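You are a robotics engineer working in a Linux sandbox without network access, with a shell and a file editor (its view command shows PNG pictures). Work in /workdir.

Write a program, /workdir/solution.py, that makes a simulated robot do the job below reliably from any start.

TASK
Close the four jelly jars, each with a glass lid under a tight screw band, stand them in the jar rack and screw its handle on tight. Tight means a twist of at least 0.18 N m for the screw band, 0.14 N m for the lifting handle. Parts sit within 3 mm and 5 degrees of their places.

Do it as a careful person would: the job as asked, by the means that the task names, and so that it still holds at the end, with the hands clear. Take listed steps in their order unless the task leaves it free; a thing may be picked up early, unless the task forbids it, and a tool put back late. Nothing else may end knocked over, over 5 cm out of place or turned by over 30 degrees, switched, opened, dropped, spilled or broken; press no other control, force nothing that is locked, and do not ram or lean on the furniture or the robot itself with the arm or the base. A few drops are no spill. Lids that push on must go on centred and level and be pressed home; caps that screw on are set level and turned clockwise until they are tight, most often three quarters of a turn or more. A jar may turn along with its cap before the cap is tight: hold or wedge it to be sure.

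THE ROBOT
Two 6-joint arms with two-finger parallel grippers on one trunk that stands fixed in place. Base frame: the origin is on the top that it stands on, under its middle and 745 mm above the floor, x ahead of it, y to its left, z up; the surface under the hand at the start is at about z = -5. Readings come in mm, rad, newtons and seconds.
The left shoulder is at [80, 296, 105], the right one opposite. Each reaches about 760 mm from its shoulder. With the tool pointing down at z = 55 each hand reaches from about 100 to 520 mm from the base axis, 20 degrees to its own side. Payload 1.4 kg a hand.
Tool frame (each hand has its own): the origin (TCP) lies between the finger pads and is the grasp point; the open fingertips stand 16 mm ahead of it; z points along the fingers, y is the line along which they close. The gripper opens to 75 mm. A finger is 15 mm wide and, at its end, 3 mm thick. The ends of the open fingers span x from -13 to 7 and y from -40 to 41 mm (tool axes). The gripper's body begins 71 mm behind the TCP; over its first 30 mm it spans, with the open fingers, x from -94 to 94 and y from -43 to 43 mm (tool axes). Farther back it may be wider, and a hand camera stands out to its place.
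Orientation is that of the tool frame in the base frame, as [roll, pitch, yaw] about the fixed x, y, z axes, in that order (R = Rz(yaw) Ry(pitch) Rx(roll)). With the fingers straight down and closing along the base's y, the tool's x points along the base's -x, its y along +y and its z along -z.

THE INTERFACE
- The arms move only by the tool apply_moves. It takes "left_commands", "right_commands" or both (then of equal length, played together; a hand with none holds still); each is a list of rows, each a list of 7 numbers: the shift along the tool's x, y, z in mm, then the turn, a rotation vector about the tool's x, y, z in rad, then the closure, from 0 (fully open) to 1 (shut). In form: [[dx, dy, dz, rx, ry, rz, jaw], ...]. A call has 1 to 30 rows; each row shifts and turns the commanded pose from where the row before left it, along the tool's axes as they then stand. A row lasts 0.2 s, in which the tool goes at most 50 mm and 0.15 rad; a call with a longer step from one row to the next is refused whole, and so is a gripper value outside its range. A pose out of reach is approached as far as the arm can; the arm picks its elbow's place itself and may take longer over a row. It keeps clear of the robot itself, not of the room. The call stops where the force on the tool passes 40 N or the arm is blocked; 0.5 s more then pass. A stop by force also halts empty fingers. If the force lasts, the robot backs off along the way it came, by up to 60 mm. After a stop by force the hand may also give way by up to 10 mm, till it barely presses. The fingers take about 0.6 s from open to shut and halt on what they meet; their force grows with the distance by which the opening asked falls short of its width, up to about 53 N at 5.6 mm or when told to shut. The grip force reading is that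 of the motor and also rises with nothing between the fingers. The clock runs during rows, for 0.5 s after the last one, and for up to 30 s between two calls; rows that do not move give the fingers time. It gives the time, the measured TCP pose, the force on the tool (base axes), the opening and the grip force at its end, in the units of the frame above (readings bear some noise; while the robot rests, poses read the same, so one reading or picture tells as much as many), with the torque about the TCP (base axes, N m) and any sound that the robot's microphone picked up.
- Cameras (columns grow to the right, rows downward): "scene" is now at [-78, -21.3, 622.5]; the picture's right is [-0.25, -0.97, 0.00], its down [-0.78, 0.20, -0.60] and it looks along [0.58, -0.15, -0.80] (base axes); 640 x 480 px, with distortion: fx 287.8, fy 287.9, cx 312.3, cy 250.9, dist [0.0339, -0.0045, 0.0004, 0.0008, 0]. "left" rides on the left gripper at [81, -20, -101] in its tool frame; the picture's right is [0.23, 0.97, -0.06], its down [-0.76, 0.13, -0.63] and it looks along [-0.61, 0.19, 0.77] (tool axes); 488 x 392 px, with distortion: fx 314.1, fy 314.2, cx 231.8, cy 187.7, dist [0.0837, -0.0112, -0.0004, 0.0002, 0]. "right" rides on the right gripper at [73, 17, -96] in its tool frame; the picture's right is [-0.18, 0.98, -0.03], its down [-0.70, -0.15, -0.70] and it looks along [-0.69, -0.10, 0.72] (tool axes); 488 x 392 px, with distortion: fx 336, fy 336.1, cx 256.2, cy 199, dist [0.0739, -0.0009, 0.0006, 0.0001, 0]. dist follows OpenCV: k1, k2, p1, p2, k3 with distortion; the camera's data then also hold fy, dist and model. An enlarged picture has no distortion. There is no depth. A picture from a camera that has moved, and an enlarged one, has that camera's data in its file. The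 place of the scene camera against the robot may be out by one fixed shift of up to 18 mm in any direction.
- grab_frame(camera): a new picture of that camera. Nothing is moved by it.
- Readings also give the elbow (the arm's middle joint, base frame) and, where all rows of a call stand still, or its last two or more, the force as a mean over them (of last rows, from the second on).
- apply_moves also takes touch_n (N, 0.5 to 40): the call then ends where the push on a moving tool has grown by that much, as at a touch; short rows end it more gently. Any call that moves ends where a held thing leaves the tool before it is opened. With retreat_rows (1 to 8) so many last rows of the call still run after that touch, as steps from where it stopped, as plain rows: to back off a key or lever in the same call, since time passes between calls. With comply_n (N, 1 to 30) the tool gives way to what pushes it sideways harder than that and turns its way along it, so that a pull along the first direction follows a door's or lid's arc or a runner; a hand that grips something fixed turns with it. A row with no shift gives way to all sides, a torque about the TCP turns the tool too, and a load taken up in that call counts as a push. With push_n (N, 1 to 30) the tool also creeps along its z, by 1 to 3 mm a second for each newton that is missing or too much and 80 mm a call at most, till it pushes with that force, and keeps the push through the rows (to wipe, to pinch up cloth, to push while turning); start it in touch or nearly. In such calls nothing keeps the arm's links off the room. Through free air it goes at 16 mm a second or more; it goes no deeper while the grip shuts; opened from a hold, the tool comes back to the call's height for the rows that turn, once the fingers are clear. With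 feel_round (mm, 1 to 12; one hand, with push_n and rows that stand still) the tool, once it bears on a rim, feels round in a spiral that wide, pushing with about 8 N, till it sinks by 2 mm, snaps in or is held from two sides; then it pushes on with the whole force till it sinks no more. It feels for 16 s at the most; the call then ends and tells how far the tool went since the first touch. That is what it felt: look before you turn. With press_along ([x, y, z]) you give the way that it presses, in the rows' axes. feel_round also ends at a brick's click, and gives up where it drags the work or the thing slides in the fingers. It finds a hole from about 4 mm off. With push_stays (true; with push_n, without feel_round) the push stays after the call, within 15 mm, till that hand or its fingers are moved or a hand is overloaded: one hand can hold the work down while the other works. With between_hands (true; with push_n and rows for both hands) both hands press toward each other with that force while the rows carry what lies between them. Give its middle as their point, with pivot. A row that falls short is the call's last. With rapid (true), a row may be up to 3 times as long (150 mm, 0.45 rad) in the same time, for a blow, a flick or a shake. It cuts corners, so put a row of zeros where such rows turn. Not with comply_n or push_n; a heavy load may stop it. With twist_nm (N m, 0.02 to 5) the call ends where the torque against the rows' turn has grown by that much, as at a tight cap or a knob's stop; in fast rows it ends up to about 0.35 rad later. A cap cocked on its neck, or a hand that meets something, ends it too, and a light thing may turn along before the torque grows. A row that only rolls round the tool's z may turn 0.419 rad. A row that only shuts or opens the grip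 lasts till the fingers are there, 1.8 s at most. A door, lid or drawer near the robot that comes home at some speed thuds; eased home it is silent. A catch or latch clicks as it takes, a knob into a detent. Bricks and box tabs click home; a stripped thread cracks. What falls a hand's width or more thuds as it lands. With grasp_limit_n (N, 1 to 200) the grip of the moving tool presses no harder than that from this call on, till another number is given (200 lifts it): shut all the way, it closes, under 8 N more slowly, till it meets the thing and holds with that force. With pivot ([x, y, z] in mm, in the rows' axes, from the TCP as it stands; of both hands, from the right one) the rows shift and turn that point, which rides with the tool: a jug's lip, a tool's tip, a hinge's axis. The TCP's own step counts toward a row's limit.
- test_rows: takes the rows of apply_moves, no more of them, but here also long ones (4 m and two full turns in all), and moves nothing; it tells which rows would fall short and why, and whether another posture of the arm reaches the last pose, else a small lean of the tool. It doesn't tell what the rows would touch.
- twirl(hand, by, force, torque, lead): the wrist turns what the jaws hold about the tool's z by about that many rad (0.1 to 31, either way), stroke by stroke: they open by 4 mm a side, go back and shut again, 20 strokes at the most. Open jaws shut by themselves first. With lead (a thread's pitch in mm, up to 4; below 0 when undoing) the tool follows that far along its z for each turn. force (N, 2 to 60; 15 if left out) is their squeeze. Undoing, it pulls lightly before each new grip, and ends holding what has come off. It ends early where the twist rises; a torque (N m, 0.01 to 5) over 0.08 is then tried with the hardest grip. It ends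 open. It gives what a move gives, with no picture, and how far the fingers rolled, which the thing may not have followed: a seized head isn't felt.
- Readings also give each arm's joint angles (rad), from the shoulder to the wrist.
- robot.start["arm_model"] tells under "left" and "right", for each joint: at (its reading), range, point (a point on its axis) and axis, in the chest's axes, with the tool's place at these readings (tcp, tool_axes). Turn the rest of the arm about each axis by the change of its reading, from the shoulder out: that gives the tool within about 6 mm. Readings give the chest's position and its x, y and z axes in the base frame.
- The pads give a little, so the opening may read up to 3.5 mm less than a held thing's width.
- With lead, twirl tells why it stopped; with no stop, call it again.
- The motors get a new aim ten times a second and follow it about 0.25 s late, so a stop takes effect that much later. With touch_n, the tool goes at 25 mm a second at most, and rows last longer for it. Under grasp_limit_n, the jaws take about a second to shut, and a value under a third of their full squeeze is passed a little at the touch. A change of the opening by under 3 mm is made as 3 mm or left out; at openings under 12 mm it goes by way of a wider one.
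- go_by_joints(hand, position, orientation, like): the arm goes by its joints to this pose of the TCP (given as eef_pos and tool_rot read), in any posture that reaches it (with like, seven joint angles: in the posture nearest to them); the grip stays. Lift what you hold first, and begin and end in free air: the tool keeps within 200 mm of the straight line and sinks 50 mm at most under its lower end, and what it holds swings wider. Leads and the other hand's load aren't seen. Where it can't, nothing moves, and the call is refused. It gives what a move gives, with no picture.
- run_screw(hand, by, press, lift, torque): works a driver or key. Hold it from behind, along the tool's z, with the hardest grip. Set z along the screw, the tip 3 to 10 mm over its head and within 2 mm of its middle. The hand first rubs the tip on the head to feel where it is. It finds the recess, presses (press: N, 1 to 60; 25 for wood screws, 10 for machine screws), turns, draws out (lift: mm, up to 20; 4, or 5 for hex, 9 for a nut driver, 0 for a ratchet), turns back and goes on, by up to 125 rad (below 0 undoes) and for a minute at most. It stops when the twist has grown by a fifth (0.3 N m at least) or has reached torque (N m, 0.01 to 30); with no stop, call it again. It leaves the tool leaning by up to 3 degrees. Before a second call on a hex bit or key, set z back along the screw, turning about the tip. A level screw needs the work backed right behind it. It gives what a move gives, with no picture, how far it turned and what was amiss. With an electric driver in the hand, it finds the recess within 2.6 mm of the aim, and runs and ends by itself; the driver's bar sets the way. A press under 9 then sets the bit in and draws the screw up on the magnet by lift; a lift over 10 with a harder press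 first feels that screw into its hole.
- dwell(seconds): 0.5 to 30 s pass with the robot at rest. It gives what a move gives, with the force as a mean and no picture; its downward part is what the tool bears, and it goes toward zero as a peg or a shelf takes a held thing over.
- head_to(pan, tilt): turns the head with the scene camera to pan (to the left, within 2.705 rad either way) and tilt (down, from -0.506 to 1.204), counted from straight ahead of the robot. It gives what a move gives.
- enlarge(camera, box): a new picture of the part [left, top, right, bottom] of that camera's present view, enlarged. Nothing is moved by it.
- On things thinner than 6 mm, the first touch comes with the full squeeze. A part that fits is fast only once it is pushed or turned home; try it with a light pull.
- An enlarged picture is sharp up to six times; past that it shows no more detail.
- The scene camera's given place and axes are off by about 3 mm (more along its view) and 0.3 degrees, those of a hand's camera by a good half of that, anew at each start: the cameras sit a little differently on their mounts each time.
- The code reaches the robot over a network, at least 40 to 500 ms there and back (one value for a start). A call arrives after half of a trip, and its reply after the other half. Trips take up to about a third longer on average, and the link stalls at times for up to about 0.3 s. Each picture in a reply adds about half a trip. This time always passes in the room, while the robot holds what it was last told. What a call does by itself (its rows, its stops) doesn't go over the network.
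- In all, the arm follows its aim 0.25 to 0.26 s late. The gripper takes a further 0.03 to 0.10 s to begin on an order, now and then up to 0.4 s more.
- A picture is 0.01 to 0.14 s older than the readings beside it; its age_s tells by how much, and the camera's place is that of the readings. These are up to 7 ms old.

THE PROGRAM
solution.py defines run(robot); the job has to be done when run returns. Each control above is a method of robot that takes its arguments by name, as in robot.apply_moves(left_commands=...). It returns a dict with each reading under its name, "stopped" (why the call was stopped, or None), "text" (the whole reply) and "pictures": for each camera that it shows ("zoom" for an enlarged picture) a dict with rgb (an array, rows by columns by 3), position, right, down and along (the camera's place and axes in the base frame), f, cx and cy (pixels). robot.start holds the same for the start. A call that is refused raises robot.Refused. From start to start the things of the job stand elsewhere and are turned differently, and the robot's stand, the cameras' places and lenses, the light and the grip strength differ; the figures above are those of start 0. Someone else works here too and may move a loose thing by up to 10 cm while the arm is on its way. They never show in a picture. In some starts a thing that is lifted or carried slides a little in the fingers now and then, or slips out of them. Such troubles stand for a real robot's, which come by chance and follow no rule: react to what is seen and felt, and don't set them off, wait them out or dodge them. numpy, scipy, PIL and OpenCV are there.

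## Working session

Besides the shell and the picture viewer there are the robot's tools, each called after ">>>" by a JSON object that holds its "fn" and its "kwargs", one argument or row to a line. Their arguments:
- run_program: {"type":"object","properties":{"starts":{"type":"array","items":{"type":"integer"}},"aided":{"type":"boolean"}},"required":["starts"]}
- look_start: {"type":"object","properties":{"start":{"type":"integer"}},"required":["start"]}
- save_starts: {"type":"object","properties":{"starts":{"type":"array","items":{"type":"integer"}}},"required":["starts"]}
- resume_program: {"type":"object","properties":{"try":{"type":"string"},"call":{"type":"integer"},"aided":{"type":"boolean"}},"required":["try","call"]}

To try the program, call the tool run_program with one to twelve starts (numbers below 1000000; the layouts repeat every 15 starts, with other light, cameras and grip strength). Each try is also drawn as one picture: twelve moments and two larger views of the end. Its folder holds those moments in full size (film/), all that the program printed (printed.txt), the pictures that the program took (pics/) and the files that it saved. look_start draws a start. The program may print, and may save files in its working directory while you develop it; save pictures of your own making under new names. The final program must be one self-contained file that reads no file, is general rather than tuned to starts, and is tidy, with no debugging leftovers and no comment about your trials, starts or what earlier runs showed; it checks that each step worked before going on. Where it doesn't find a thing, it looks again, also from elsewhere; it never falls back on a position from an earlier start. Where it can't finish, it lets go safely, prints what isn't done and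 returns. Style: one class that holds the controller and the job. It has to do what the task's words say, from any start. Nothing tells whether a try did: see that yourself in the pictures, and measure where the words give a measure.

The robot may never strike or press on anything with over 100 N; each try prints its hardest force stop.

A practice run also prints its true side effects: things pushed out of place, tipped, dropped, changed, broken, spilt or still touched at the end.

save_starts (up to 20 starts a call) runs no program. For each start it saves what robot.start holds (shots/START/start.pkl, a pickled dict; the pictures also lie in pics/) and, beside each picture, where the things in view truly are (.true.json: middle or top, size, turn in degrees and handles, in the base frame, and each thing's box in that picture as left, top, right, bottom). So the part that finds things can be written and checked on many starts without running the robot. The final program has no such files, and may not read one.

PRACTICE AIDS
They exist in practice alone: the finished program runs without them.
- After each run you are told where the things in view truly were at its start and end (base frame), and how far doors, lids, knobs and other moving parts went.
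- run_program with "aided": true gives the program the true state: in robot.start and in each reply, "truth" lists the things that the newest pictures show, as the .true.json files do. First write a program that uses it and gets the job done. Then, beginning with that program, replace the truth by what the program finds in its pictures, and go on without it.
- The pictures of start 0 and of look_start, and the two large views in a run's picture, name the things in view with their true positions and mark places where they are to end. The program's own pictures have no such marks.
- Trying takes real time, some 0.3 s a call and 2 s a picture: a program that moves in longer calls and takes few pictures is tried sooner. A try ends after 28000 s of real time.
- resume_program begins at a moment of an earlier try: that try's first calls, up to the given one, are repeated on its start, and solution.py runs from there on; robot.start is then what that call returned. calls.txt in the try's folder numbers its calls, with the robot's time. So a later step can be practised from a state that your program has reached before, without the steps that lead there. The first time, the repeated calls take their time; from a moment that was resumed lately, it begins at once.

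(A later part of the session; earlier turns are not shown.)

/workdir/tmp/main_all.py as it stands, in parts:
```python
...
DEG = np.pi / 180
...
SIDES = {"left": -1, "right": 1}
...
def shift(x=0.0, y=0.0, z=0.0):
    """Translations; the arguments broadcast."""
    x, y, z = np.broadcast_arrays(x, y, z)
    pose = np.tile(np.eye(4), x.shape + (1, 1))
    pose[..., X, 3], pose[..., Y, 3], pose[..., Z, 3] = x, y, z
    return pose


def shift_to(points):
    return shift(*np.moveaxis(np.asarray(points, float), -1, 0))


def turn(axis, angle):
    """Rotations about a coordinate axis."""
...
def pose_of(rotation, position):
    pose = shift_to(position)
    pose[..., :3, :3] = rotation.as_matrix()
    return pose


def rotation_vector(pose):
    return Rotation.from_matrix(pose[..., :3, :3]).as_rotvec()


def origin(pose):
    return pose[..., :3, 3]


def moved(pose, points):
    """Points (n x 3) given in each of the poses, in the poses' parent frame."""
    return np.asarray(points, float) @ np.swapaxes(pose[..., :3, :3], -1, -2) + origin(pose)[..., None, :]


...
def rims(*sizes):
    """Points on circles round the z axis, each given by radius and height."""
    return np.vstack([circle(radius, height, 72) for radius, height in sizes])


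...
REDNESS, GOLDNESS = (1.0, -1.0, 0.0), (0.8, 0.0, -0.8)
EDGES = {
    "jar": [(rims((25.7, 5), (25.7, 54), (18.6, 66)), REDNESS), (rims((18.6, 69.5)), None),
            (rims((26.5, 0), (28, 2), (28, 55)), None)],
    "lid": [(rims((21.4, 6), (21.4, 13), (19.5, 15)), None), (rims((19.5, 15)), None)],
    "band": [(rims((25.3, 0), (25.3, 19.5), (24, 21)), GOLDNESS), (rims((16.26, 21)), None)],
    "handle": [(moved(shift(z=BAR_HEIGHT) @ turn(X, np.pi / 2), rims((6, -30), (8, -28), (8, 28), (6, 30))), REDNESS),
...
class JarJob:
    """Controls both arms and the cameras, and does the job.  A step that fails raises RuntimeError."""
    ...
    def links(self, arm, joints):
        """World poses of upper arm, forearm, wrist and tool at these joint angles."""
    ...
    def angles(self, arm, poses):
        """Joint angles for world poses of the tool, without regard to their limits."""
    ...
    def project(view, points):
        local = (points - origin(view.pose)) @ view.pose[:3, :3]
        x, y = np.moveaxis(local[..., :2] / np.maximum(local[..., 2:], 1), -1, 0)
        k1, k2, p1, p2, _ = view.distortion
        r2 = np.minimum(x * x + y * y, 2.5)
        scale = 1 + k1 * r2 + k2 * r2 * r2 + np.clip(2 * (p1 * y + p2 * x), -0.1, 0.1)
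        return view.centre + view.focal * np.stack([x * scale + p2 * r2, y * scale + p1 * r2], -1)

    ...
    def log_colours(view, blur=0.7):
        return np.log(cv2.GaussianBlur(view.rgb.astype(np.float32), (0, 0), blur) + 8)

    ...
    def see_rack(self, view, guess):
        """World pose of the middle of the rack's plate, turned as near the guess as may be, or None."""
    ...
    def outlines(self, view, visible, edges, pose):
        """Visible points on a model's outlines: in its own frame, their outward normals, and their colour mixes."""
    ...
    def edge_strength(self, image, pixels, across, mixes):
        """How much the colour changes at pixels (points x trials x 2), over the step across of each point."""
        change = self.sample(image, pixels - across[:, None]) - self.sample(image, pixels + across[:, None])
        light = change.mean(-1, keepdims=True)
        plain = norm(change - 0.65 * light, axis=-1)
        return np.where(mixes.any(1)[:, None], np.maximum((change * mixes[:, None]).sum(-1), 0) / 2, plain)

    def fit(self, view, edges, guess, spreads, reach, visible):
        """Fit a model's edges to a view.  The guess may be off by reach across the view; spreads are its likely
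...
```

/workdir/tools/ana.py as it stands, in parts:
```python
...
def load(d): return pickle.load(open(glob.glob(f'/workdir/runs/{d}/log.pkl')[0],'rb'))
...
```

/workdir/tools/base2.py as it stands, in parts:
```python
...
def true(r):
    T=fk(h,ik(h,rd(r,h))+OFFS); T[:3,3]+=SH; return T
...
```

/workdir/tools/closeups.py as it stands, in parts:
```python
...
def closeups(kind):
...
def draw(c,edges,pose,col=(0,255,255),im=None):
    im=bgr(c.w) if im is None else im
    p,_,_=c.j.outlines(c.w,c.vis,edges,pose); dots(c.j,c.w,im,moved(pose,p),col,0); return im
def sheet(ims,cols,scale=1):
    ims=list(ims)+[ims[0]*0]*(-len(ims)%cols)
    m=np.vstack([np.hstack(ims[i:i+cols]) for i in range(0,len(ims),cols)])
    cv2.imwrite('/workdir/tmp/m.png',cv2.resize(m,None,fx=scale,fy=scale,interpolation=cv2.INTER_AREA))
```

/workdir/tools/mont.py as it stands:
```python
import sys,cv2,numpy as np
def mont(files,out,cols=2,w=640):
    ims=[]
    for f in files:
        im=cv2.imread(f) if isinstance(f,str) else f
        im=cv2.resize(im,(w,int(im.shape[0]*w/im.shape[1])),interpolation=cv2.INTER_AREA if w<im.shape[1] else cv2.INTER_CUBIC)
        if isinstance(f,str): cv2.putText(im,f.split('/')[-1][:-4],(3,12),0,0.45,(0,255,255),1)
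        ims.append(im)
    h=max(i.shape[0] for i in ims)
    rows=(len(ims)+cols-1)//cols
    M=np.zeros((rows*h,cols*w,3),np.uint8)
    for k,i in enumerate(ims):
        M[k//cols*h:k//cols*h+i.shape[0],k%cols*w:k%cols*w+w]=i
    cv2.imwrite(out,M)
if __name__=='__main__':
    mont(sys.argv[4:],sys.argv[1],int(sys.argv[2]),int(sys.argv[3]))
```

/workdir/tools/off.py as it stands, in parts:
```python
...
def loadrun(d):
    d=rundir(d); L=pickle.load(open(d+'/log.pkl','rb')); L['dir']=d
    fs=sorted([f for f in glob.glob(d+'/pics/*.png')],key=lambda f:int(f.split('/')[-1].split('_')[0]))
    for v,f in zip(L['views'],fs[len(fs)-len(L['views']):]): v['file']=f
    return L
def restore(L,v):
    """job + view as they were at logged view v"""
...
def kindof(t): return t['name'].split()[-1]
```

View /workdir/tmp/m.png

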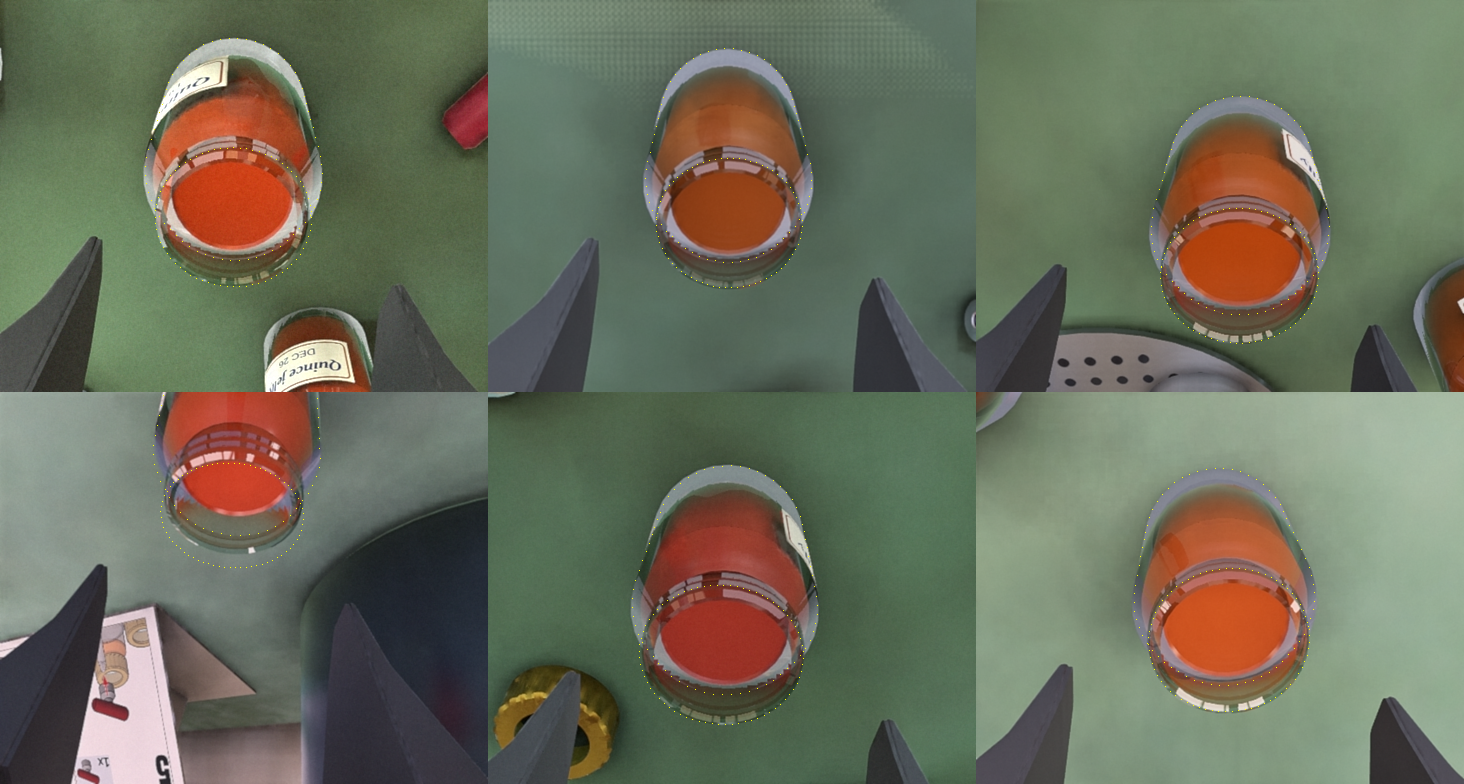

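```bash
cd /workdir && cat > tools/dims.py <<'E'
from closeups import *
def response(c,ed,p):
    if not hasattr(c,'im'): c.im=c.j.log_colours(c.w,.9)
    pts,n,m=c.j.outlines(c.w,c.vis,ed,p)
    if not len(pts): return 0
    s=c.j.edge_strength(c.im,c.j.project(c.w,moved(p,pts))[:,None],n,m)
    return (s/(s+.1)).mean()
def refine(C,model,d,steps,start,spreads,rounds=3):
    d=np.array(d,float)
    for it in range(rounds):
        E=[]
        for c in C:
            c.p,c.s=c.j.fit(c.w,model(d),start(c),np.array(spreads),3,c.vis)
            E.append([*(origin(c.p)-origin(start(c))),c.s])
        E=np.array(E); print(np.median(E,0),E.std(0),d,flush=True)
        if it==rounds-1: break
        for k,st in enumerate(steps):
            if not st: continue
            o=np.arange(-4,5)*st/(1+it/2); r=[np.mean([response(c,model(d+np.eye(len(d))[k]*x),c.p) for c in C]) for x in o]
            d[k]+=o[np.argmax(r)]
    return d,E
E
cat > tmp/a.py <<'E'
import sys; sys.path.insert(0,'tools')
from dims import *
C=closeups('jar')
model=lambda d:[(rims((d[0],0),(d[1],3),(d[1],d[2]),(d[3],81.3),(d[3]-.7,82)),None),(rims((d[4],d[5])),REDNESS)]
d,E=refine(C,model,[26,27.5,54,21.3,17.1,68],[.3,.15,.7,.2,.2,.4],lambda c:shift(*c.true[:2]),[5,5,.5,.3,.3,.01],5)
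sheet([draw(c,model(d),c.p) for c in C[1::13]],3)
for n in sorted({c.name for c in C}): print(n,' '.join(str(np.round(e,1)) for c,e in zip(C,E) if c.name==n))
E
time python tmp/a.py
```

```text
[-2.05  1.36  0.11  0.67] [1.76 2.25 0.48 0.13] [26.  27.5 54.  21.3 17.1 68. ]
[-2.03  1.4  -0.06  0.72] [1.62 2.34 0.59 0.14] [24.8  27.65 56.8  20.5  17.1  68.  ]
[-2.2   1.53 -0.19  0.71] [1.62 2.39 0.64 0.14] [24.   27.75 56.8  20.37 17.1  68.  ]
[-2.27  1.55 -0.23  0.73] [1.64 2.36 0.66 0.13] [23.4  27.75 57.15 20.27 17.1  68.  ]
[-2.29  1.54 -0.23  0.72] [1.64 2.36 0.64 0.13] [22.92 27.75 57.15 20.19 17.1  68.  ]
30 [-1.7 -2.4  0.1  0.7] [-1.6 -1.4  0.2  0.7] [-2.3 -2.   0.6  0.7] [-2.1  1.7 -0.6  0.8] [-3.6  1.5 -0.4  0.7] [-3.7  0.2 -0.8  0.8]
31 [-3.3  1.2 -1.4  0.8] [-0.   1.9 -0.3  0.4] [-5.8  0.6 -1.3  0.6] [-0.8 -2.  -0.5  0.7] [-1.7  0.6 -0.4  0.8] [-3.7  0.1 -0.5  0.8]
32 [-1.7  1.8  0.5  0.7] [-1.2  1.5  0.3  0.7] [-0.7  2.2 -0.2  0.8] [-1.6  1.5  0.4  0.7] [-1.6  2.  -0.1  0.7] [-0.6  1.7 -0.4  0.7]
33 [-2.9  2.  -1.1  0.7] [-3.2  3.3 -0.9  0.8] [-3.8  3.4 -1.4  0.7] [-3.9 -0.8 -0.2  0.4] [-5.4  3.6 -0.9  0.8] [ 0.5  4.  -0.1  0.3]
34 [-4.   1.7 -0.4  0.8] [-4.2  2.1 -0.7  0.7] [-4.2  1.3 -0.9  0.7] [-3.3  0.3 -0.4  0.8] [-2.6  0.9 -0.2  0.7] [-3.2  0.  -0.5  0.7]
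35 [-3.3  2.  -0.3  0.6] [-3.6  3.2 -0.7  0.7] [-4.7  3.2 -0.9  0.8] [-3.   4.2 -1.1  0.6] [-4.9  6.1 -0.5  0.5] [-1.2  1.8 -0.3  0.4]
37 [-2.3 -1.4 -0.1  0.7] [-2.4 -1.5 -0.3  0.7] [-2.  -1.4 -0.3  0.7] [-0.3  4.2  0.7  0.8] [-2.6  5.9  0.4  0.7] [-2.2  6.4 -0.   0.7]
38 [-2.6  2.1  0.8  0.5] [-3.8  3.7  0.5  0.7] [-4.1  3.9  0.2  0.7] [-1.  -3.4  0.4  0.6] [-0.6 -2.9  0.9  0.6] [ 0.2 -1.8  1.2  0.5]
39 [-3.3 -1.1 -0.4  0.7] [-2.3  0.7 -0.2  0.7] [-3.8  1.1 -0.2  0.7] [-2.7  3.8 -0.7  0.6] [ 0.5  2.4 -0.2  0.2] [-5.1  3.9 -1.5  0.7]
40 [0.4 2.7 1.4 0.8] [0.4 2.8 0.6 0.7] [0.3 3.4 0.3 0.8] [0.3 1.1 1.7 0.8] [0.6 3.5 0.2 0.7] [-0.1  2.7  0.2  0.7]
41 [-3.5 -3.2  0.1  0.8] [-1.  -1.3 -0.4  0.8] [-3.5  0.4  0.1  0.8] [-1.6 -5.7  0.3  0.8] [ 0.4 -4.7  0.7  0.6] [-1.4 -1.6  0.8  0.7]
42 [-1.8  1.4  0.8  0.8] [-1.9  1.5  0.5  0.7] [-1.9  1.7 -0.1  0.8] [2.3 2.9 0.4 0.6]
43 [-2.6  0.9 -0.5  0.8] [-1.6  2.1 -0.3  0.7] [-2.3  2.8 -0.3  0.7] [-1.3 -0.6 -0.1  0.4] [-2.9  1.5 -0.1  0.3] [-3.1  1.  -0.3  0.4]
real	1m13.491s
user	1m13.134s
sys	0m0.428s
```

View /workdir/tmp/m.png

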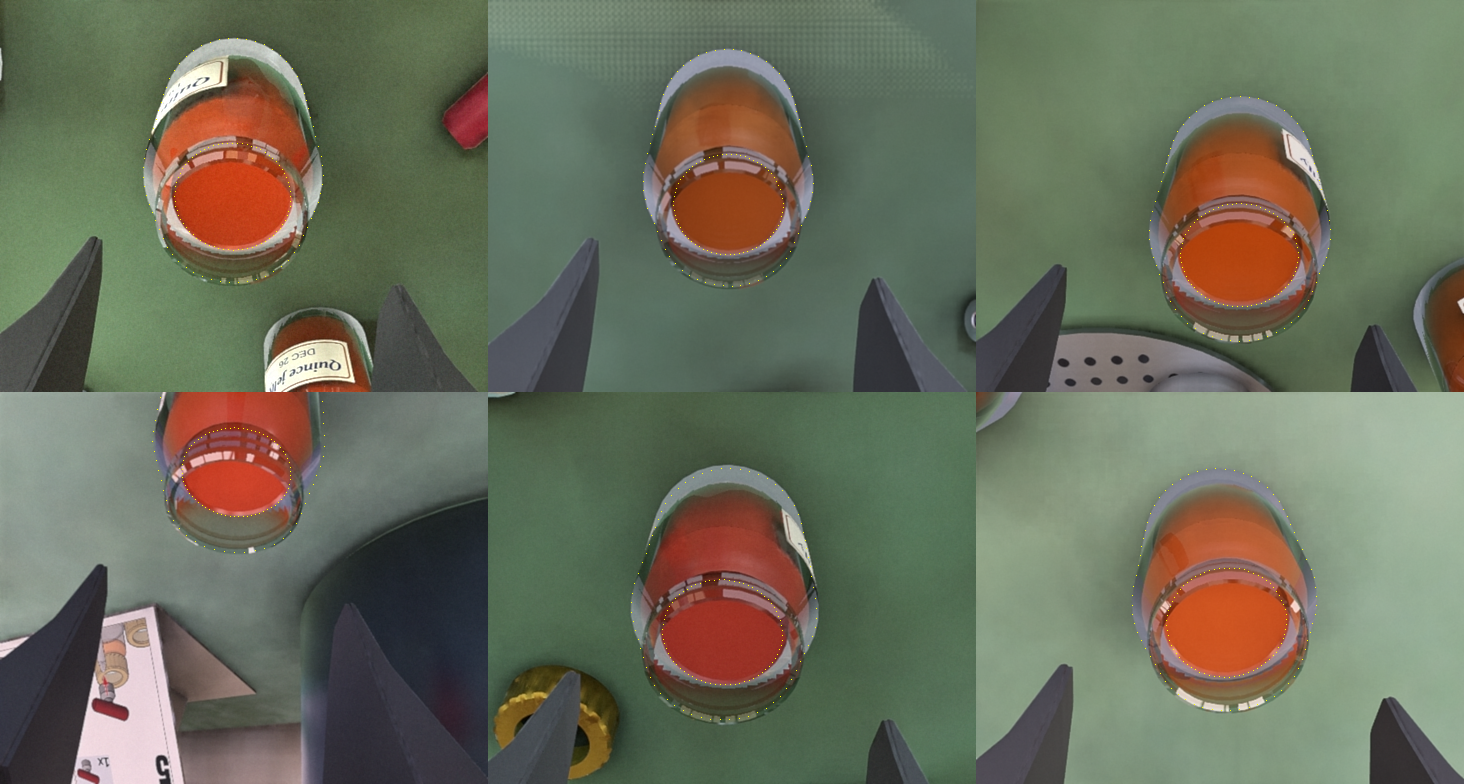

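```bash
cd /workdir && cat > tmp/a.py <<'E'
import sys; sys.path.insert(0,'tools')
from off import *
D=[]
for d in sorted(glob.glob('/workdir/runs/01[45]_start*')):
    L=loadrun(d.split('/')[-1])
    R=[x for vv in L['views'] for x in vv['truth'] if kindof(x)=='rack'][0]
    for h in SIDES:
        S=[]
        for v in L['views']:
            if 'calibrate' in v['where'] and v['name']==h:
                j,w=restore(L,v); seen=j.see_rack(w,j.rack)
                if seen is None: continue
                mv=[m for m in L['moves'] if m['h']==h and m['n']<v['n']]
                S.append(dict(read=w.given@inv(w.arm.given_mount),rack=inv(w.pose)@seen,lag=mv[-1]['qc']-mv[-1]['q'],dq=mv[-1]['q']-mv[-2]['q']))
        if S: D.append(dict(name=d[-2:],h=h,S=S,arm=w.arm,rack=j.rack,R=R))
pickle.dump(D,open('tmp/sight.pkl','wb')); print([len(d['S']) for d in D])
E
python tmp/a.py
cat > tmp/b.py <<'E'
import sys; sys.path.insert(0,'tools')
from off import *
D=pickle.load(open('tmp/sight.pkl','rb')); j=JarJob.__new__(JarJob)
def grav(arm,q):
    def U(q):
        u,f,w,t=j.links(arm,q)
        return 9.81e-3*(1.2*moved(u,[(0,0,132)])+1.0*moved(f,[(-55,0,130)])+.8*moved(w,[(-20,0,-10)])+.8*moved(t,[(-35,0,-110)]))[...,0,2]
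    return np.stack([-(U(q+e*1e-4)-U(q-e*1e-4))/2e-4 for e in np.eye(6)],-1)
def fit(d,terms,mean=None):
    arm=d['arm']; arm.offsets=np.zeros(6); arm.base_shift=np.zeros(3)
    q=j.angles(arm,np.array([s['read'] for s in d['S']])); racks=np.array([s['rack'] for s in d['S']]); g=grav(arm,q)
    lag=np.array([s['lag'] for s in d['S']]); dq=np.array([s['dq'] for s in d['S']])
    F=dict(g=g*np.array([0,.3,.3,1,1,1]),lag=np.tanh(lag/.002),dq=np.sign(dq),q=q-q.mean(0),sg=np.tanh(g/.05))
    sp=np.concatenate([np.array([.5,.8,.8,4,4,4])*DEG,[15,15,12],[1.5]*3,[.2*DEG]*3]+[[1*DEG]*6]*len(terms))
    def miss(v):
        e=v*sp; arm.base_shift=e[6:9]; qq=q+e[:6]
        for k,t in enumerate(terms): qq=qq+F[t]*e[15+6*k:21+6*k]
        if mean is not None: qq=qq+F['g']*mean*DEG
        m=inv(d['rack'])@j.links(arm,qq)[-1]@arm.given_mount@pose_of(Rotation.from_rotvec(e[12:15]),e[9:12])@racks
        return np.hstack([origin(m)/.5,rotation_vector(m)/(.15*DEG)])
    r=least_squares(lambda v:np.append(miss(v),v),np.zeros(len(sp)),loss='soft_l1',f_scale=3)
    e=r.x*sp; e[:6]/=DEG; e[12:]/=DEG
    return e,miss(r.x),r.cost
if __name__=='__main__':
  for terms in ([],['g'],['lag'],['dq'],['q'],['sg'],['g','sg'],['g','lag']):
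    o=[fit(d,terms) for d in D]; e=np.array([a[0] for a in o]); m=np.vstack([a[1] for a in o])
    print(terms,'cost',np.median([a[2] for a in o]).round(1),'rms',np.sqrt((m**2).mean(0))*[.5,.5,.5,.15,.15,.15]); print('  mean',e.mean(0)); print('  std ',e.std(0))
E
time python tmp/b.py
```

```text
[7, 7, 7, 7, 7, 7, 7, 7, 7, 7, 7, 7, 7, 7, 7, 7, 7, 7, 7, 7, 7, 7, 7, 7, 7, 7]
[] cost 26.4 rms [0.57 0.5  0.61 0.19 0.18 0.15]
  mean [-0.38  0.09 -0.14  0.35  0.35 -0.78 -2.5  -2.87  1.43  0.76  0.49 -0.63 -0.09  0.05  0.01]
  std  [ 0.44  0.45  0.66  2.53  1.33  2.53 11.73  5.86  4.92  0.76  1.19  1.56  0.13  0.08  0.07]
['g'] cost 21.7 rms [0.51 0.44 0.59 0.13 0.13 0.15]
  mean [-0.37 -0.17 -0.08  0.06  0.36 -0.78 -2.6  -3.15  1.95  0.77  0.51 -0.61 -0.09  0.05  0.01 -0.    0.04  0.13  0.15 -0.17  0.03]
  std  [ 0.43  0.35  0.38  2.45  1.33  2.55 11.34  6.03  5.15  0.79  1.11  1.39  0.1   0.08  0.07  0.    0.18  0.45  0.25  0.99  0.26]
['lag'] cost 21.0 rms [0.46 0.43 0.52 0.17 0.15 0.14]
  mean [-0.28  0.13 -0.1   0.27  0.42 -0.67 -2.45 -2.79  1.83  0.74  0.43 -0.6  -0.09  0.05  0.01  0.03  0.01 -0.02  0.01  0.06 -0.05]
  std  [ 0.42  0.44  0.53  2.43  1.32  2.54 11.44  5.92  4.04  0.77  1.14  1.68  0.12  0.08  0.06  0.13  0.12  0.19  0.17  0.11  0.08]
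['dq'] cost 19.8 rms [0.43 0.38 0.53 0.15 0.15 0.14]
  mean [-0.29  0.27 -0.09  0.12  0.4  -0.71 -2.89 -2.85  2.52  0.77  0.43 -0.67 -0.07  0.05  0.01 -0.06 -0.    0.07  0.03  0.01 -0.01]
  std  [ 0.44  0.46  0.51  2.47  1.32  2.52 11.28  5.83  4.49  0.8   1.28  1.24  0.14  0.08  0.07  0.06  0.07  0.12  0.11  0.08  0.04]
['q'] cost 19.7 rms [0.5  0.43 0.59 0.12 0.12 0.14]
  mean [-0.37  0.05 -0.06  0.31  0.37 -0.78 -2.83 -3.37  1.21  0.76  0.4  -0.55 -0.1   0.05  0.01 -0.01  0.19  0.25  0.07  0.15  0.01]
  std  [ 0.44  0.35  0.53  2.46  1.33  2.56 11.29  5.99  4.83  0.83  1.1   1.26  0.11  0.08  0.07  0.29  0.45  0.42  0.46  0.51  0.03]
['sg'] cost 22.3 rms [0.5  0.46 0.59 0.15 0.15 0.14]
  mean [-0.39 -0.05  0.08 -0.01  0.35 -0.79 -2.6  -2.8   2.58  0.78  0.52 -0.69 -0.08  0.05  0.01  0.    0.1   0.12  0.09 -0.02  0.01]
  std  [ 0.45  0.3   0.21  2.34  1.34  2.54 11.76  5.84  4.96  0.78  1.26  1.69  0.1   0.08  0.07  0.    0.25  0.34  0.25  0.14  0.17]
['g', 'sg'] cost 17.2 rms [0.44 0.4  0.56 0.12 0.12 0.14]
  mean [-0.35 -0.16 -0.03  0.02  0.37 -0.76 -2.5  -3.03  1.89  0.78  0.5  -0.64 -0.07  0.05  0.01 -0.    0.03  0.15  0.16 -0.37 -0.    0.   -0.04 -0.06  0.04  0.07  0.02]
  std  [ 0.43  0.25  0.25  2.34  1.34  2.55 11.4   6.06  4.71  0.77  1.09  1.31  0.1   0.08  0.07  0.    0.17  0.47  0.26  1.05  0.03  0.    0.27  0.4   0.16  0.13  0.19]
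['g', 'lag'] cost 15.9 rms [0.38 0.35 0.49 0.11 0.11 0.13]
  mean [-0.26 -0.13 -0.06  0.07  0.43 -0.65 -2.36 -3.1   2.12  0.73  0.44 -0.59 -0.08  0.05  0.01 -0.    0.05  0.1   0.13 -0.07 -0.06  0.01 -0.03 -0.04  0.    0.05 -0.07]
  std  [ 0.42  0.33  0.4   2.37  1.32  2.55 11.21  5.94  4.51  0.78  1.09  1.32  0.11  0.08  0.06  0.    0.16  0.4   0.29  1.09  0.25  0.12  0.1   0.2   0.18  0.12  0.08]
real	0m15.923s
user	0m16.014s
sys	0m0.048s
```

```bash
cd /workdir && cat > tmp/c.py <<'E'
import sys; sys.path.insert(0,'tmp')
from b import *
import b
R0=[[s['rack'].copy() for s in d['S']] for d in D]
for sc in (.988,.992,.996,1,1.004):
    for d,r in zip(D,R0):
        for s,x in zip(d['S'],r): s['rack']=x.copy(); s['rack'][:3,3]*=sc
    for terms in ([],['g']):
        o=[fit(d,terms) for d in D]; e=np.array([a[0] for a in o]); m=np.vstack([a[1] for a in o])
        print(sc,terms,'cost',np.mean([a[2] for a in o]).round(1),'rms',np.sqrt((m**2).mean(0))*[.5,.5,.5,.15,.15,.15]); 
    print('  L',e[::2].mean(0)); print('  R',e[1::2].mean(0))
    if sc==.996:
        for d,x in zip(D,e): print(d['name'],d['h'][0],x[:6],x[6:9]+[*(np.array(d['R']['centre'][:2])-origin(d['rack'])[:2]),d['R']['foot_top_z'][0]],x[15:], ((np.arctan2(d['rack'][1,0],d['rack'][0,0])/DEG-d['R']['yaw']+45)%90-45).round(1))
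E
python tmp/c.py
```

```text
0.988 [] cost 28.4 rms [0.54 0.5  0.62 0.19 0.18 0.15]
0.988 ['g'] cost 22.8 rms [0.49 0.45 0.61 0.13 0.13 0.15]
  L [-0.39 -0.44 -0.06  0.02  0.46 -1.38 -2.57 -6.03 -0.57  0.38  0.61  1.31 -0.07  0.08  0.05  0.    0.11  0.16  0.19 -0.17  0.08]
  R [-0.34 -0.29  0.15  0.52  0.28 -0.15 -0.68 -0.35 -0.68  1.12  0.96  1.46 -0.19  0.03 -0.02 -0.    0.01 -0.06 -0.02 -0.61 -0.01]
0.992 [] cost 27.9 rms [0.55 0.49 0.61 0.19 0.18 0.15]
0.992 ['g'] cost 22.3 rms [0.5  0.44 0.6  0.13 0.13 0.15]
  L [-0.39 -0.37 -0.09 -0.05  0.46 -1.39 -2.9  -5.75  0.32  0.47  0.53  0.63 -0.06  0.09  0.05 -0.    0.1   0.18  0.2  -0.11  0.08]
  R [-0.34 -0.24  0.1   0.46  0.27 -0.16 -0.99 -0.6   0.12  1.04  0.87  0.79 -0.17  0.02 -0.02 -0.    0.   -0.03  0.01 -0.53 -0.01]
0.996 [] cost 27.8 rms [0.56 0.49 0.61 0.19 0.18 0.15]
0.996 ['g'] cost 22.1 rms [0.5  0.44 0.59 0.13 0.13 0.15]
  L [-0.4  -0.29 -0.13 -0.13  0.45 -1.39 -3.23 -5.46  1.23  0.57  0.44 -0.04 -0.05  0.09  0.05  0.    0.09  0.21  0.22 -0.04  0.07]
  R [-0.34 -0.19  0.05  0.39  0.27 -0.16 -1.31 -0.87  0.93  0.96  0.77  0.14 -0.16  0.02 -0.02 -0.    0.   -0.    0.03 -0.46 -0.01]
34 l [ 0.03 -0.27 -0.47 -1.08  2.77 -0.21] [-8.6  -5.8  -0.27] [0.   0.07 0.44 0.03 0.32 0.22] 0.2
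34 r [ 0.15 -0.47 -0.69  3.71  0.15  2.66] [14.54 -4.14 -6.08] [ 0.    0.13  0.47 -0.04 -0.94  0.16] 0.2
40 l [-0.39  0.21 -0.31  0.09 -1.56 -3.11] [-2.22 -0.13 -6.47] [-0.   -0.39 -0.19 -0.07 -2.08  0.16] -0.1
40 r [-0.05 -0.25  0.17  1.07  1.24  0.98] [-0.81  3.29 -5.56] [-0.    0.01  0.12 -0.17  0.48 -0.19] -0.1
30 l [-0.56 -0.39  0.41 -0.68 -0.11  0.35] [-6.44 -2.88 -4.78] [-0.    0.11 -0.29  0.35 -0.04 -0.04] -0.1
30 r [-0.38 -0.5  -0.03  2.77 -1.08 -3.85] [11.82 -0.24 -3.31] [-0.    0.13  0.32  0.13 -0.1  -0.5 ] -0.1
31 l [-0.97 -0.19  0.21  3.11 -0.14 -5.54] [ 8.21 -8.02 -9.5 ] [-0.    0.12 -0.06  0.18  0.09  0.01] 0.0
31 r [-0.14 -0.16  0.43 -4.35  0.61  2.16] [-17.17   0.45   1.86] [-0.    0.    0.17 -0.16 -0.07 -0.12] 0.0
32 l [ 0.14  0.05  0.01 -1.22 -0.   -0.85] [-5.79  0.1  -1.2 ] [-0.   -0.1   0.03  0.66 -0.43  0.33] -0.7
32 r [-0.24 -0.41  0.15  1.    2.04  0.89] [-4.06  4.65 -5.2 ] [-0.    0.11  0.07  0.51  0.61  0.34] -0.7
33 l [-0.46  0.01 -0.66 -0.64  0.72 -0.84] [-4.99 -2.37 -1.03] [-0.    0.09  0.9  -0.15  0.59 -0.11] -0.3
33 r [-1.09  0.52 -0.1   2.91 -0.71  3.62] [  2.44  -0.56 -12.44] [ 0.   -0.26 -0.98  0.14 -0.26 -0.02] -0.3
35 l [-0.55 -0.1  -0.32  3.54 -0.54 -1.93] [ 8.28 -1.38 -4.59] [-0.    0.16  0.24  0.08  0.61 -0.15] 0.1
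35 r [ 0.18 -0.61 -0.01 -2.27  1.27  1.  ] [-11.15   1.08  -2.84] [-0.    0.26 -0.14  0.11 -0.78 -0.18] 0.1
37 l [ 0.02 -0.59  0.06  3.55  3.42 -1.45] [18.07 -9.3  -2.  ] [ 0.    0.15  0.75  0.26  0.16 -0.04] -0.4
37 r [-0.56 -0.2   0.11 -3.43  0.27 -0.89] [-20.61   1.44   2.05] [ 0.    0.17  0.28 -0.2   0.22 -0.58] -0.4
38 l [-0.03 -0.8  -0.41 -3.25  0.96 -3.05] [-9.31 -3.78  1.24] [-0.    0.22  0.95 -0.04 -1.03  0.2 ] -0.1
38 r [-0.17 -0.09  0.39 -1.34  1.65 -1.19] [-9.57  4.12  1.68] [ 0.    0.05  0.17 -0.15  0.28 -0.15] -0.1
39 l [-0.44 -0.83  0.47  0.52  1.38 -0.1 ] [-5.   -4.47 -7.6 ] [ 0.    0.23 -0.15  0.58  0.14  0.1 ] -0.1
39 r [-1.01  0.11  0.45 -0.46 -1.85  0.51] [-0.15 -2.76 -0.98] [ 0.   -0.15  0.25 -0.   -3.14  0.29] -0.1
41 l [-1.4   0.04 -0.81 -4.32 -1.39 -3.41] [-26.7   -4.91  -2.03] [0.   0.24 0.34 0.35 0.59 0.1 ] 0.0
41 r [-0.28  0.3   0.03  2.71  0.84 -8.02] [  4.06   7.48 -13.28] [ 0.   -0.35 -0.94 -0.2  -1.74  0.19] 0.0
42 l [ 0.19 -0.82 -0.29 -1.21  1.37  2.04] [-7.16 -1.09 -6.11] [ 0.    0.13 -0.07  0.27 -0.2   0.2 ] -0.4
42 r [ 0.03 -0.58 -0.46 -0.09  0.77 -1.13] [-2.33  2.06 -3.97] [0.   0.12 0.3  0.37 1.   0.71] -0.4
43 l [-0.72 -0.07  0.43 -0.09 -0.96 -0.02] [-5.45  1.38 -4.69] [-0.    0.14 -0.15  0.37  0.8  -0.02] 0.1
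43 r [-0.88 -0.14  0.18  2.87 -1.6   1.2 ] [10.9   0.14 -4.79] [ 0.   -0.18 -0.1   0.1  -1.49 -0.12] 0.1
1 [] cost 28.2 rms [0.57 0.5  0.61 0.19 0.18 0.15]
1 ['g'] cost 22.4 rms [0.51 0.44 0.59 0.13 0.13 0.15]
  L [-0.4  -0.21 -0.16 -0.21  0.45 -1.4  -3.57 -5.17  2.14  0.66  0.35 -0.72 -0.04  0.09  0.05 -0.    0.08  0.24  0.24  0.03  0.07]
  R [-0.34 -0.14 -0.    0.33  0.27 -0.16 -1.62 -1.14  1.76  0.88  0.67 -0.5  -0.15  0.02 -0.03 -0.    0.    0.03  0.06 -0.38 -0.02]
1.004 [] cost 29.1 rms [0.59 0.5  0.62 0.19 0.18 0.15]
1.004 ['g'] cost 23.0 rms [0.52 0.44 0.6  0.13 0.13 0.15]
  L [-0.4  -0.13 -0.2  -0.28  0.45 -1.4  -3.89 -4.88  3.04  0.76  0.27 -1.4  -0.03  0.1   0.05  0.    0.07  0.26  0.25  0.1   0.07]
  R [-0.34 -0.09 -0.05  0.27  0.27 -0.16 -1.94 -1.41  2.58  0.8   0.57 -1.15 -0.14  0.01 -0.03 -0.   -0.    0.06  0.08 -0.3  -0.02]
```

```bash
cd /workdir && cat > tmp/a.py <<'E'
import sys; sys.path.insert(0,'tools')
from dims import *
EDGES['jar']=[(rims((24.5,0),(27.75,3),(27.75,57),(20.6,81.3),(19.9,82)),None),(rims((17.1,68)),REDNESS)]
O=[]
for kind in ('jar','band'):
  for c in closeups(kind):
    p,s=c.j.fit(c.w,EDGES[kind],shift(*c.true[:2]),np.array([5,5,3,.5,.5,.01]),5,c.vis)
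    h=55 if kind=='jar' else 15
    if s>.66: O.append(dict(name=c.name,h=c.w.arm.name,read=c.w.given@inv(c.w.arm.given_mount),cam=moved(inv(c.w.pose)@p,[(0,0,h)])[0],true=np.array([*c.true[:2],h]),kind=kind))
pickle.dump(O,open('tmp/obs.pkl','wb')); print(len(O))
E
python tmp/a.py
cat > tmp/c.py <<'E'
import sys; sys.path.insert(0,'tmp')
from b import *
O=pickle.load(open('tmp/obs.pkl','rb'))
def fit(d,use,wo):
    arm=d['arm']; arm.offsets=np.zeros(6); arm.base_shift=np.zeros(3); ob=[o for o in O if o['name']==d['name'] and o['h']==d['h']]; n=len(d['S'])
    q=j.angles(arm,np.array([s['read'] for s in d['S']+ob])); racks=np.array([s['rack'] for s in d['S']]); g=grav(arm,q)*np.array([0,.3,.3,1,1,1]); racks[:,:3,3]*=.996
    cam=np.array([o['cam'] for o in ob]).reshape(-1,3); tr=np.array([o['true'] for o in ob]).reshape(-1,3)
    sp=np.concatenate([np.array([.5,.8,.8,4,4,4])*DEG,[15,15,12],[1.5]*3,[.2*DEG]*3,[DEG*('g' in use)]*6,[10*('r' in use)]*2,[.3*DEG],[DEG*('t' in use)]*2])
    def miss(v):
        e=v*sp; arm.base_shift=e[6:9]; qq=q+e[:6]+g*e[15:21]
        T=shift_to(moved(turn(Z,arm.side*q[:,0]),[(*e[21:23],0)])[:,0])@j.links(arm,qq)[-1]@arm.given_mount@pose_of(Rotation.from_rotvec(e[12:15]),e[9:12])
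        c=shift_to(origin(d['rack'])); T=c@turn(X,e[24])@turn(Y,e[25])@inv(c)@T
        m=inv(d['rack']@turn(Z,e[23]))@T@racks
        return np.hstack([origin(m)/.5,rotation_vector(m)/(.15*DEG)]),origin(T[n:]@shift_to(cam))-tr
    r=least_squares(lambda v:np.concatenate([miss(v)[0].ravel(),miss(v)[1].ravel()*wo,v]),np.zeros(len(sp)),loss='soft_l1',f_scale=3)
    e=r.x*sp; e[:6]/=DEG; e[12:21]/=DEG; e[23:]/=DEG
    return e,*miss(r.x),r.cost
for use,wo in (('',0),('g',0),('',1.5),('g',1.5),('gr',1.5),('grt',1.5)):
    o=[fit(d,use,wo) for d in D]; e=np.array([a[0] for a in o]); m=np.vstack([a[1] for a in o]); 
    print(use,wo,'cost',np.mean([a[3] for a in o]).round(1),'rms',np.sqrt((m**2).mean(0))*[.5,.5,.5,.15,.15,.15],'obs',*[(x.mean(0),x.std(0)) for x in (np.vstack([a[2] for a in o[k::2]]) for k in (0,1))])
    if wo: print('  L',e[::2].mean(0)); print('  R',e[1::2].mean(0)); print('  s',e.std(0), np.corrcoef(e[:,3],e[:,21]+1e-9*e[:,0])[0,1].round(2))
E
python tmp/c.py
```

```text
101Traceback (most recent call last):
  File "/workdir/tmp/c.py", line 19, in <module>
    o=[fit(d,use,wo) for d in D]; e=np.array([a[0] for a in o]); m=np.vstack([a[1] for a in o]);
       ~~~^^^^^^^^^^
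  File "/workdir/tmp/c.py", line 15, in fit
    r=least_squares(lambda v:np.concatenate([miss(v)[0].ravel(),miss(v)[1].ravel()*wo,v]),np.zeros(len(sp)),loss='soft_l1',f_scale=3)
    return func(*args, **kwargs)
    vector_fun = VectorFunction(
        fun_wrapped,
    ...<6 lines>...
        workers=workers
    )
    self._update_fun()
    ~~~~~~~~~~~~~~~~^^
    self.f = self.fun_wrapped(xp_copy(self.x))
             ~~~~~~~~~~~~~~~~^^^^^^^^^^^^^^^^^
    return np.atleast_1d(self.fun(x))
                         ~~~~~~~~^^^
    return self.f(x, *self.args, **self.kwargs)
           ~~~~~~^^^^^^^^^^^^^^^^^^^^^^^^^^^^^^
  File "/workdir/tmp/c.py", line 15, in <lambda>
    r=least_squares(lambda v:np.concatenate([miss(v)[0].ravel(),miss(v)[1].ravel()*wo,v]),np.zeros(len(sp)),loss='soft_l1',f_scale=3)
                                             ~~~~^^^
  File "/workdir/tmp/c.py", line 13, in miss
    m=inv(d['rack']@turn(Z,e[23]))@T@racks
      ~~~~~~~~~~~~~~~~~~~~~~~~~~~~~~^~~~~~
ValueError: operands could not be broadcast together with remapped shapes [original->remapped]: (13,4,4)->(13,newaxis,newaxis) (7,4,4)->(7,newaxis,newaxis)  and requested shape (4,4)
```

```bash
cd /workdir && sed -i 's/@T@racks/@T[:n]@racks/' tmp/c.py && python tmp/c.py 2>&1 | tail -30
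```

```text
 0 cost 27.6 rms [0.56 0.49 0.6  0.19 0.18 0.15] obs (array([-1.52,  1.16, -1.52]), array([1.36, 2.03, 1.89])) (array([-2.62, -1.53, -0.25]), array([2.51, 1.54, 2.15]))
g 0 cost 22.0 rms [0.5  0.44 0.59 0.13 0.13 0.15] obs (array([-1.41,  0.85, -1.25]), array([1.37, 2.31, 2.08])) (array([-3.04, -1.59, -0.26]), array([1.92, 1.92, 2.22]))
 1.5 cost 48.3 rms [0.67 0.56 0.81 0.19 0.22 0.14] obs (array([-0.01,  0.47, -0.59]), array([0.55, 0.91, 1.36])) (array([-0.24, -0.58,  0.39]), array([0.46, 0.55, 1.45]))
  L [ 0.    0.16 -0.27  0.43  0.47 -1.25  0.19 -3.88 -0.61  0.39  1.3  -1.49 -0.05  0.08  0.05  0.    0.    0.    0.    0.    0.    0.    0.   -0.27  0.    0.  ]
  R [ 0.12 -0.09 -0.06  0.61  0.29 -0.09  2.69 -2.59  0.39  0.96  1.28 -0.82 -0.13  0.03 -0.02  0.    0.    0.    0.    0.    0.    0.    0.    0.39  0.    0.  ]
  s [ 0.41  0.63  0.44  2.46  1.33  2.5  10.99  5.9   4.34  0.81  1.28  1.76  0.12  0.08  0.08  0.    0.    0.    0.    0.    0.    0.    0.    0.42  0.    0.  ] -0.11
g 1.5 cost 37.0 rms [0.56 0.48 0.68 0.14 0.16 0.14] obs (array([ 0.08,  0.22, -0.48]), array([0.6 , 0.85, 1.22])) (array([-0.16, -0.19,  0.08]), array([0.4 , 0.36, 0.98]))
  L [ 0.02 -0.74 -0.7   0.1   0.48 -1.25  0.48 -4.34 -0.07  0.45  1.06 -1.2  -0.04  0.09  0.06  0.    0.24  0.55  0.21  0.08  0.06  0.    0.   -0.28  0.    0.  ]
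  R [ 0.17 -0.62  0.14  0.38  0.29 -0.08  2.58 -2.52  0.08  0.89  1.47 -0.94 -0.15  0.02 -0.02 -0.    0.15  0.05  0.18 -0.38 -0.03  0.    0.    0.42  0.    0.  ]
  s [ 0.35  0.49  1.05  2.31  1.34  2.5  10.82  5.94  4.29  0.77  1.22  1.78  0.11  0.08  0.08  0.    0.15  0.61  0.2   0.89  0.28  0.    0.    0.41  0.    0.  ] 0.03
gr 1.5 cost 33.8 rms [0.52 0.45 0.69 0.13 0.15 0.15] obs (array([ 0.05,  0.14, -0.45]), array([0.54, 0.79, 1.22])) (array([-0.1 , -0.08,  0.08]), array([0.41, 0.31, 0.92]))
  L [-0.03 -0.29 -0.9  -0.09  0.49 -1.27  1.38 -4.04  0.91  0.57  1.16 -1.18 -0.02  0.09  0.05 -0.    0.15  0.62  0.12  0.12  0.08 -1.66 -1.26 -0.24  0.    0.  ]
  R [ 0.08 -0.03 -0.09  0.03  0.31 -0.1   3.   -2.08  1.72  0.82  1.62 -0.93 -0.14  0.02 -0.02  0.    0.04  0.17  0.11 -0.32 -0.02 -2.52  0.7   0.35  0.    0.  ]
  s [ 0.39  0.38  0.92  2.21  1.33  2.51 10.63  5.83  4.22  0.76  1.23  1.7   0.1   0.08  0.07  0.    0.15  0.6   0.2   0.9   0.27  1.73  1.53  0.38  0.    0.  ] -0.05
grt 1.5 cost 16.5 rms [0.5  0.37 0.33 0.08 0.08 0.09] obs (array([ 0.06,  0.15, -0.25]), array([0.49, 0.62, 0.47])) (array([-0.  , -0.06, -0.11]), array([0.39, 0.32, 0.27]))
  L [ 0.   -0.24 -0.52 -0.14  0.1  -0.79  2.37 -3.16  0.42  0.81  0.97 -0.91  0.02  0.04  0.    0.    0.14  0.42  0.2   0.27  0.12 -1.55  0.03  0.    0.5  -0.57]
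  R [ 0.07  0.07 -0.01  0.22  0.01  0.38  3.93 -2.09  3.24  0.59  1.   -0.46 -0.08  0.06  0.02  0.    0.11  0.1   0.28  0.42  0.06 -1.45 -0.33  0.01 -0.22 -0.75]
  s [ 0.38  0.36  0.51  2.23  1.38  2.52 10.48  5.76  5.43  0.77  1.11  1.46  0.09  0.07  0.05  0.    0.09  0.41  0.24  0.4   0.2   1.74  0.85  0.18  0.44  0.36] -0.05
```

```bash
cd /workdir && sed -i "s/^for use,wo in .*/for use,wo in (('t',0),('gt',0),('t',1.5),('gt',1.5)):/" tmp/c.py && cat >> tmp/c.py <<'E'
for d,x,a in zip(D,e,o): print(d['name'],d['h'][0],x[:6],x[15:21],x[24:],origin(d['rack'])[:2].round(),round(a[3]))
E
python tmp/c.py 2>&1 | tail -50
```

```text
t 0 cost 13.9 rms [0.51 0.43 0.33 0.08 0.08 0.1 ] obs (array([-0.38,  1.42, -1.19]), array([1.31, 1.21, 1.04])) (array([ 0.05, -1.82, -0.06]), array([2.2 , 1.57, 1.88]))
gt 0 cost 11.4 rms [0.45 0.36 0.32 0.06 0.07 0.09] obs (array([-0.44,  1.21, -1.08]), array([1.23, 1.31, 1.01])) (array([-0.11, -1.23, -0.2 ]), array([1.92, 1.73, 2.07]))
t 1.5 cost 24.0 rms [0.61 0.48 0.47 0.1  0.1  0.1 ] obs (array([-0.01,  0.41, -0.39]), array([0.49, 0.74, 0.64])) (array([-0.09, -0.39, -0.19]), array([0.45, 0.54, 0.36]))
  L [-0.04  0.09 -0.09  0.24  0.12 -0.79  1.54 -2.58 -1.26  0.78  1.23 -1.35 -0.02  0.03 -0.01  0.    0.    0.    0.    0.    0.    0.    0.    0.04  0.5  -0.58]
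  R [ 0.02  0.3  -0.03  0.54  0.03  0.34  3.65 -2.98  1.59  0.59  1.32 -1.03 -0.14  0.07  0.04  0.    0.    0.    0.    0.    0.    0.    0.   -0.01 -0.21 -0.75]
  s [ 0.41  0.36  0.38  2.4   1.38  2.52 10.67  6.05  4.96  0.75  1.19  1.66  0.11  0.07  0.06  0.    0.    0.    0.    0.    0.    0.    0.    0.21  0.45  0.37] -0.12
gt 1.5 cost 17.7 rms [0.51 0.38 0.36 0.09 0.08 0.09] obs (array([ 0.09,  0.2 , -0.31]), array([0.52, 0.68, 0.49])) (array([-0.01, -0.08, -0.16]), array([0.4 , 0.31, 0.31]))
  L [-0.03 -0.57 -0.42 -0.03  0.11 -0.78  1.92 -2.99  0.39  0.81  0.8  -0.79  0.01  0.05  0.    0.    0.21  0.44  0.25  0.3   0.11  0.    0.    0.04  0.46 -0.61]
  R [ 0.03 -0.16  0.    0.35  0.02  0.36  3.71 -2.63  3.09  0.56  0.88 -0.39 -0.08  0.05  0.02  0.    0.14  0.12  0.29  0.41  0.09  0.    0.   -0.01 -0.16 -0.78]
  s [ 0.37  0.5   0.54  2.3   1.38  2.52 10.5   5.86  5.36  0.77  1.09  1.48  0.1   0.06  0.05  0.    0.09  0.37  0.24  0.37  0.21  0.    0.    0.17  0.39  0.34] -0.03
34 l [ 0.52 -1.   -1.36 -0.62  2.75 -0.04] [-0.    0.22  0.71  0.21  0.14  0.2 ] [0.23 0.02] [ 360. -188.] 21
34 r [ 0.13 -0.49 -0.01  3.18 -0.06  3.09] [-0.    0.37  0.54  0.28  0.24  0.23] [-0.15 -0.83] [ 360. -188.] 30
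40 l [-0.3  -0.07 -0.03 -0.75 -1.57 -2.94] [ 0.    0.12  0.48  0.7   0.63 -0.01] [ 0.22 -0.95] [282. 316.] 17
40 r [ 0.19 -0.79  0.05  1.32  1.13  1.24] [-0.    0.1   0.19 -0.13  0.53 -0.14] [-0.07 -0.25] [282. 316.] 18
30 l [-0.17 -0.73 -0.46 -0.75 -0.47  0.87] [ 0.    0.19  0.32  0.2  -0.16  0.34] [ 0.56 -0.32] [451. -70.] 12
30 r [-0.28  0.2   0.06  2.77 -1.38 -3.45] [-0.    0.19  0.28  0.3   0.9  -0.01] [ 0.11 -1.11] [451. -70.] 14
31 l [-0.55 -0.16 -0.51  3.01 -0.88 -4.59] [ 0.    0.16  0.26  0.1  -0.29  0.14] [ 0.93 -0.75] [ 393. -101.] 19
31 r [ 0.14  0.27  0.14 -3.72  0.33  2.47] [ 0.    0.06 -0.05  0.11  0.62 -0.17] [-0.04 -0.78] [ 393. -101.] 12
32 l [ 0.13 -0.76  0.25 -1.56 -0.13 -0.64] [-0.    0.21  0.44  0.82  0.43  0.2 ] [ 0.19 -0.29] [361. 284.] 22
32 r [ 0.51 -0.03 -0.34  1.09  1.7   1.85] [ 0.    0.11  0.09  0.41 -0.11  0.29] [-0.56 -0.76] [361. 284.] 20
33 l [ 0.05 -0.16 -0.22 -0.14  0.14 -0.02] [ 0.    0.17  0.47  0.02  0.98 -0.4 ] [ 0.17 -1.  ] [ 272. -126.] 17
33 r [-0.37  0.4  -0.03  1.81 -1.12  4.38] [-0.    0.11 -0.29  0.55  0.85  0.08] [-0.19 -0.9 ] [ 272. -126.] 11
35 l [-0.17 -0.32 -0.45  3.8  -1.07 -1.02] [0.   0.14 0.14 0.05 0.22 0.05] [ 0.78 -0.78] [ 300. -228.] 11
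35 r [-0.05 -0.28  0.63 -1.55  1.08  1.21] [ 0.    0.08 -0.83  0.06  0.02  0.09] [-0.15 -0.5 ] [ 300. -228.] 18
37 l [ 0.65 -0.57 -0.32  4.47  3.16 -0.75] [-0.    0.21  0.45  0.42  0.84  0.28] [ 0.49 -0.38] [342. 222.] 50
37 r [ 0.19 -0.51 -0.21 -3.21 -0.36  0.31] [-0.    0.28  0.41  0.04  0.5  -0.16] [-0.33 -1.29] [342. 222.] 10
38 l [ 0.09 -0.77  0.1  -3.22  0.76 -2.65] [ 0.    0.41  0.83  0.15 -0.09  0.07] [ 0.19 -0.82] [376. 197.] 29
38 r [ 0.59 -1.11  0.45 -1.03  1.35 -0.38] [0.   0.28 0.04 0.38 0.68 0.13] [-0.22 -0.73] [376. 197.] 16
39 l [ 0.19 -1.46 -0.46  0.6   0.84  0.81] [-0.    0.28  0.6   0.21  0.08  0.21] [ 0.73 -0.78] [ 254. -223.] 16
39 r [-0.46  0.49  0.2  -0.18 -2.12  1.12] [-0.    0.03  0.41  0.53 -0.26  0.14] [-0.13 -1.19] [ 254. -223.] 8
41 l [-0.63  0.02 -1.61 -4.27 -1.85 -2.38] [ 0.    0.14  0.9  -0.22  0.43  0.01] [ 0.9  -0.66] [ 280. -225.] 24
41 r [ 0.11  0.05  0.33  1.41  0.62 -7.57] [-0.    0.09 -0.07  0.54  0.19  0.02] [-0.1  -0.88] [ 280. -225.] 10
42 l [ 0.24 -1.17  0.02 -0.99  1.26  2.12] [ 0.    0.25 -0.24  0.33  0.1   0.18] [ 0.14 -0.16] [383. 241.] 10
42 r [ 0.38 -0.53 -1.44  0.08  0.72 -0.96] [-0.    0.15  0.75  0.21  0.81  0.78] [-0.14 -0.09] [383. 241.] 14
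43 l [-0.4  -0.32 -0.46  0.04 -1.51  1.06] [-0.    0.22  0.31  0.24  0.63  0.21] [ 0.48 -1.08] [ 256. -308.] 24
43 r [-0.67  0.27  0.18  2.61 -1.64  1.38] [ 0.    0.02  0.09  0.54  0.36 -0.1 ] [-0.12 -0.78] [ 256. -308.] 9
```

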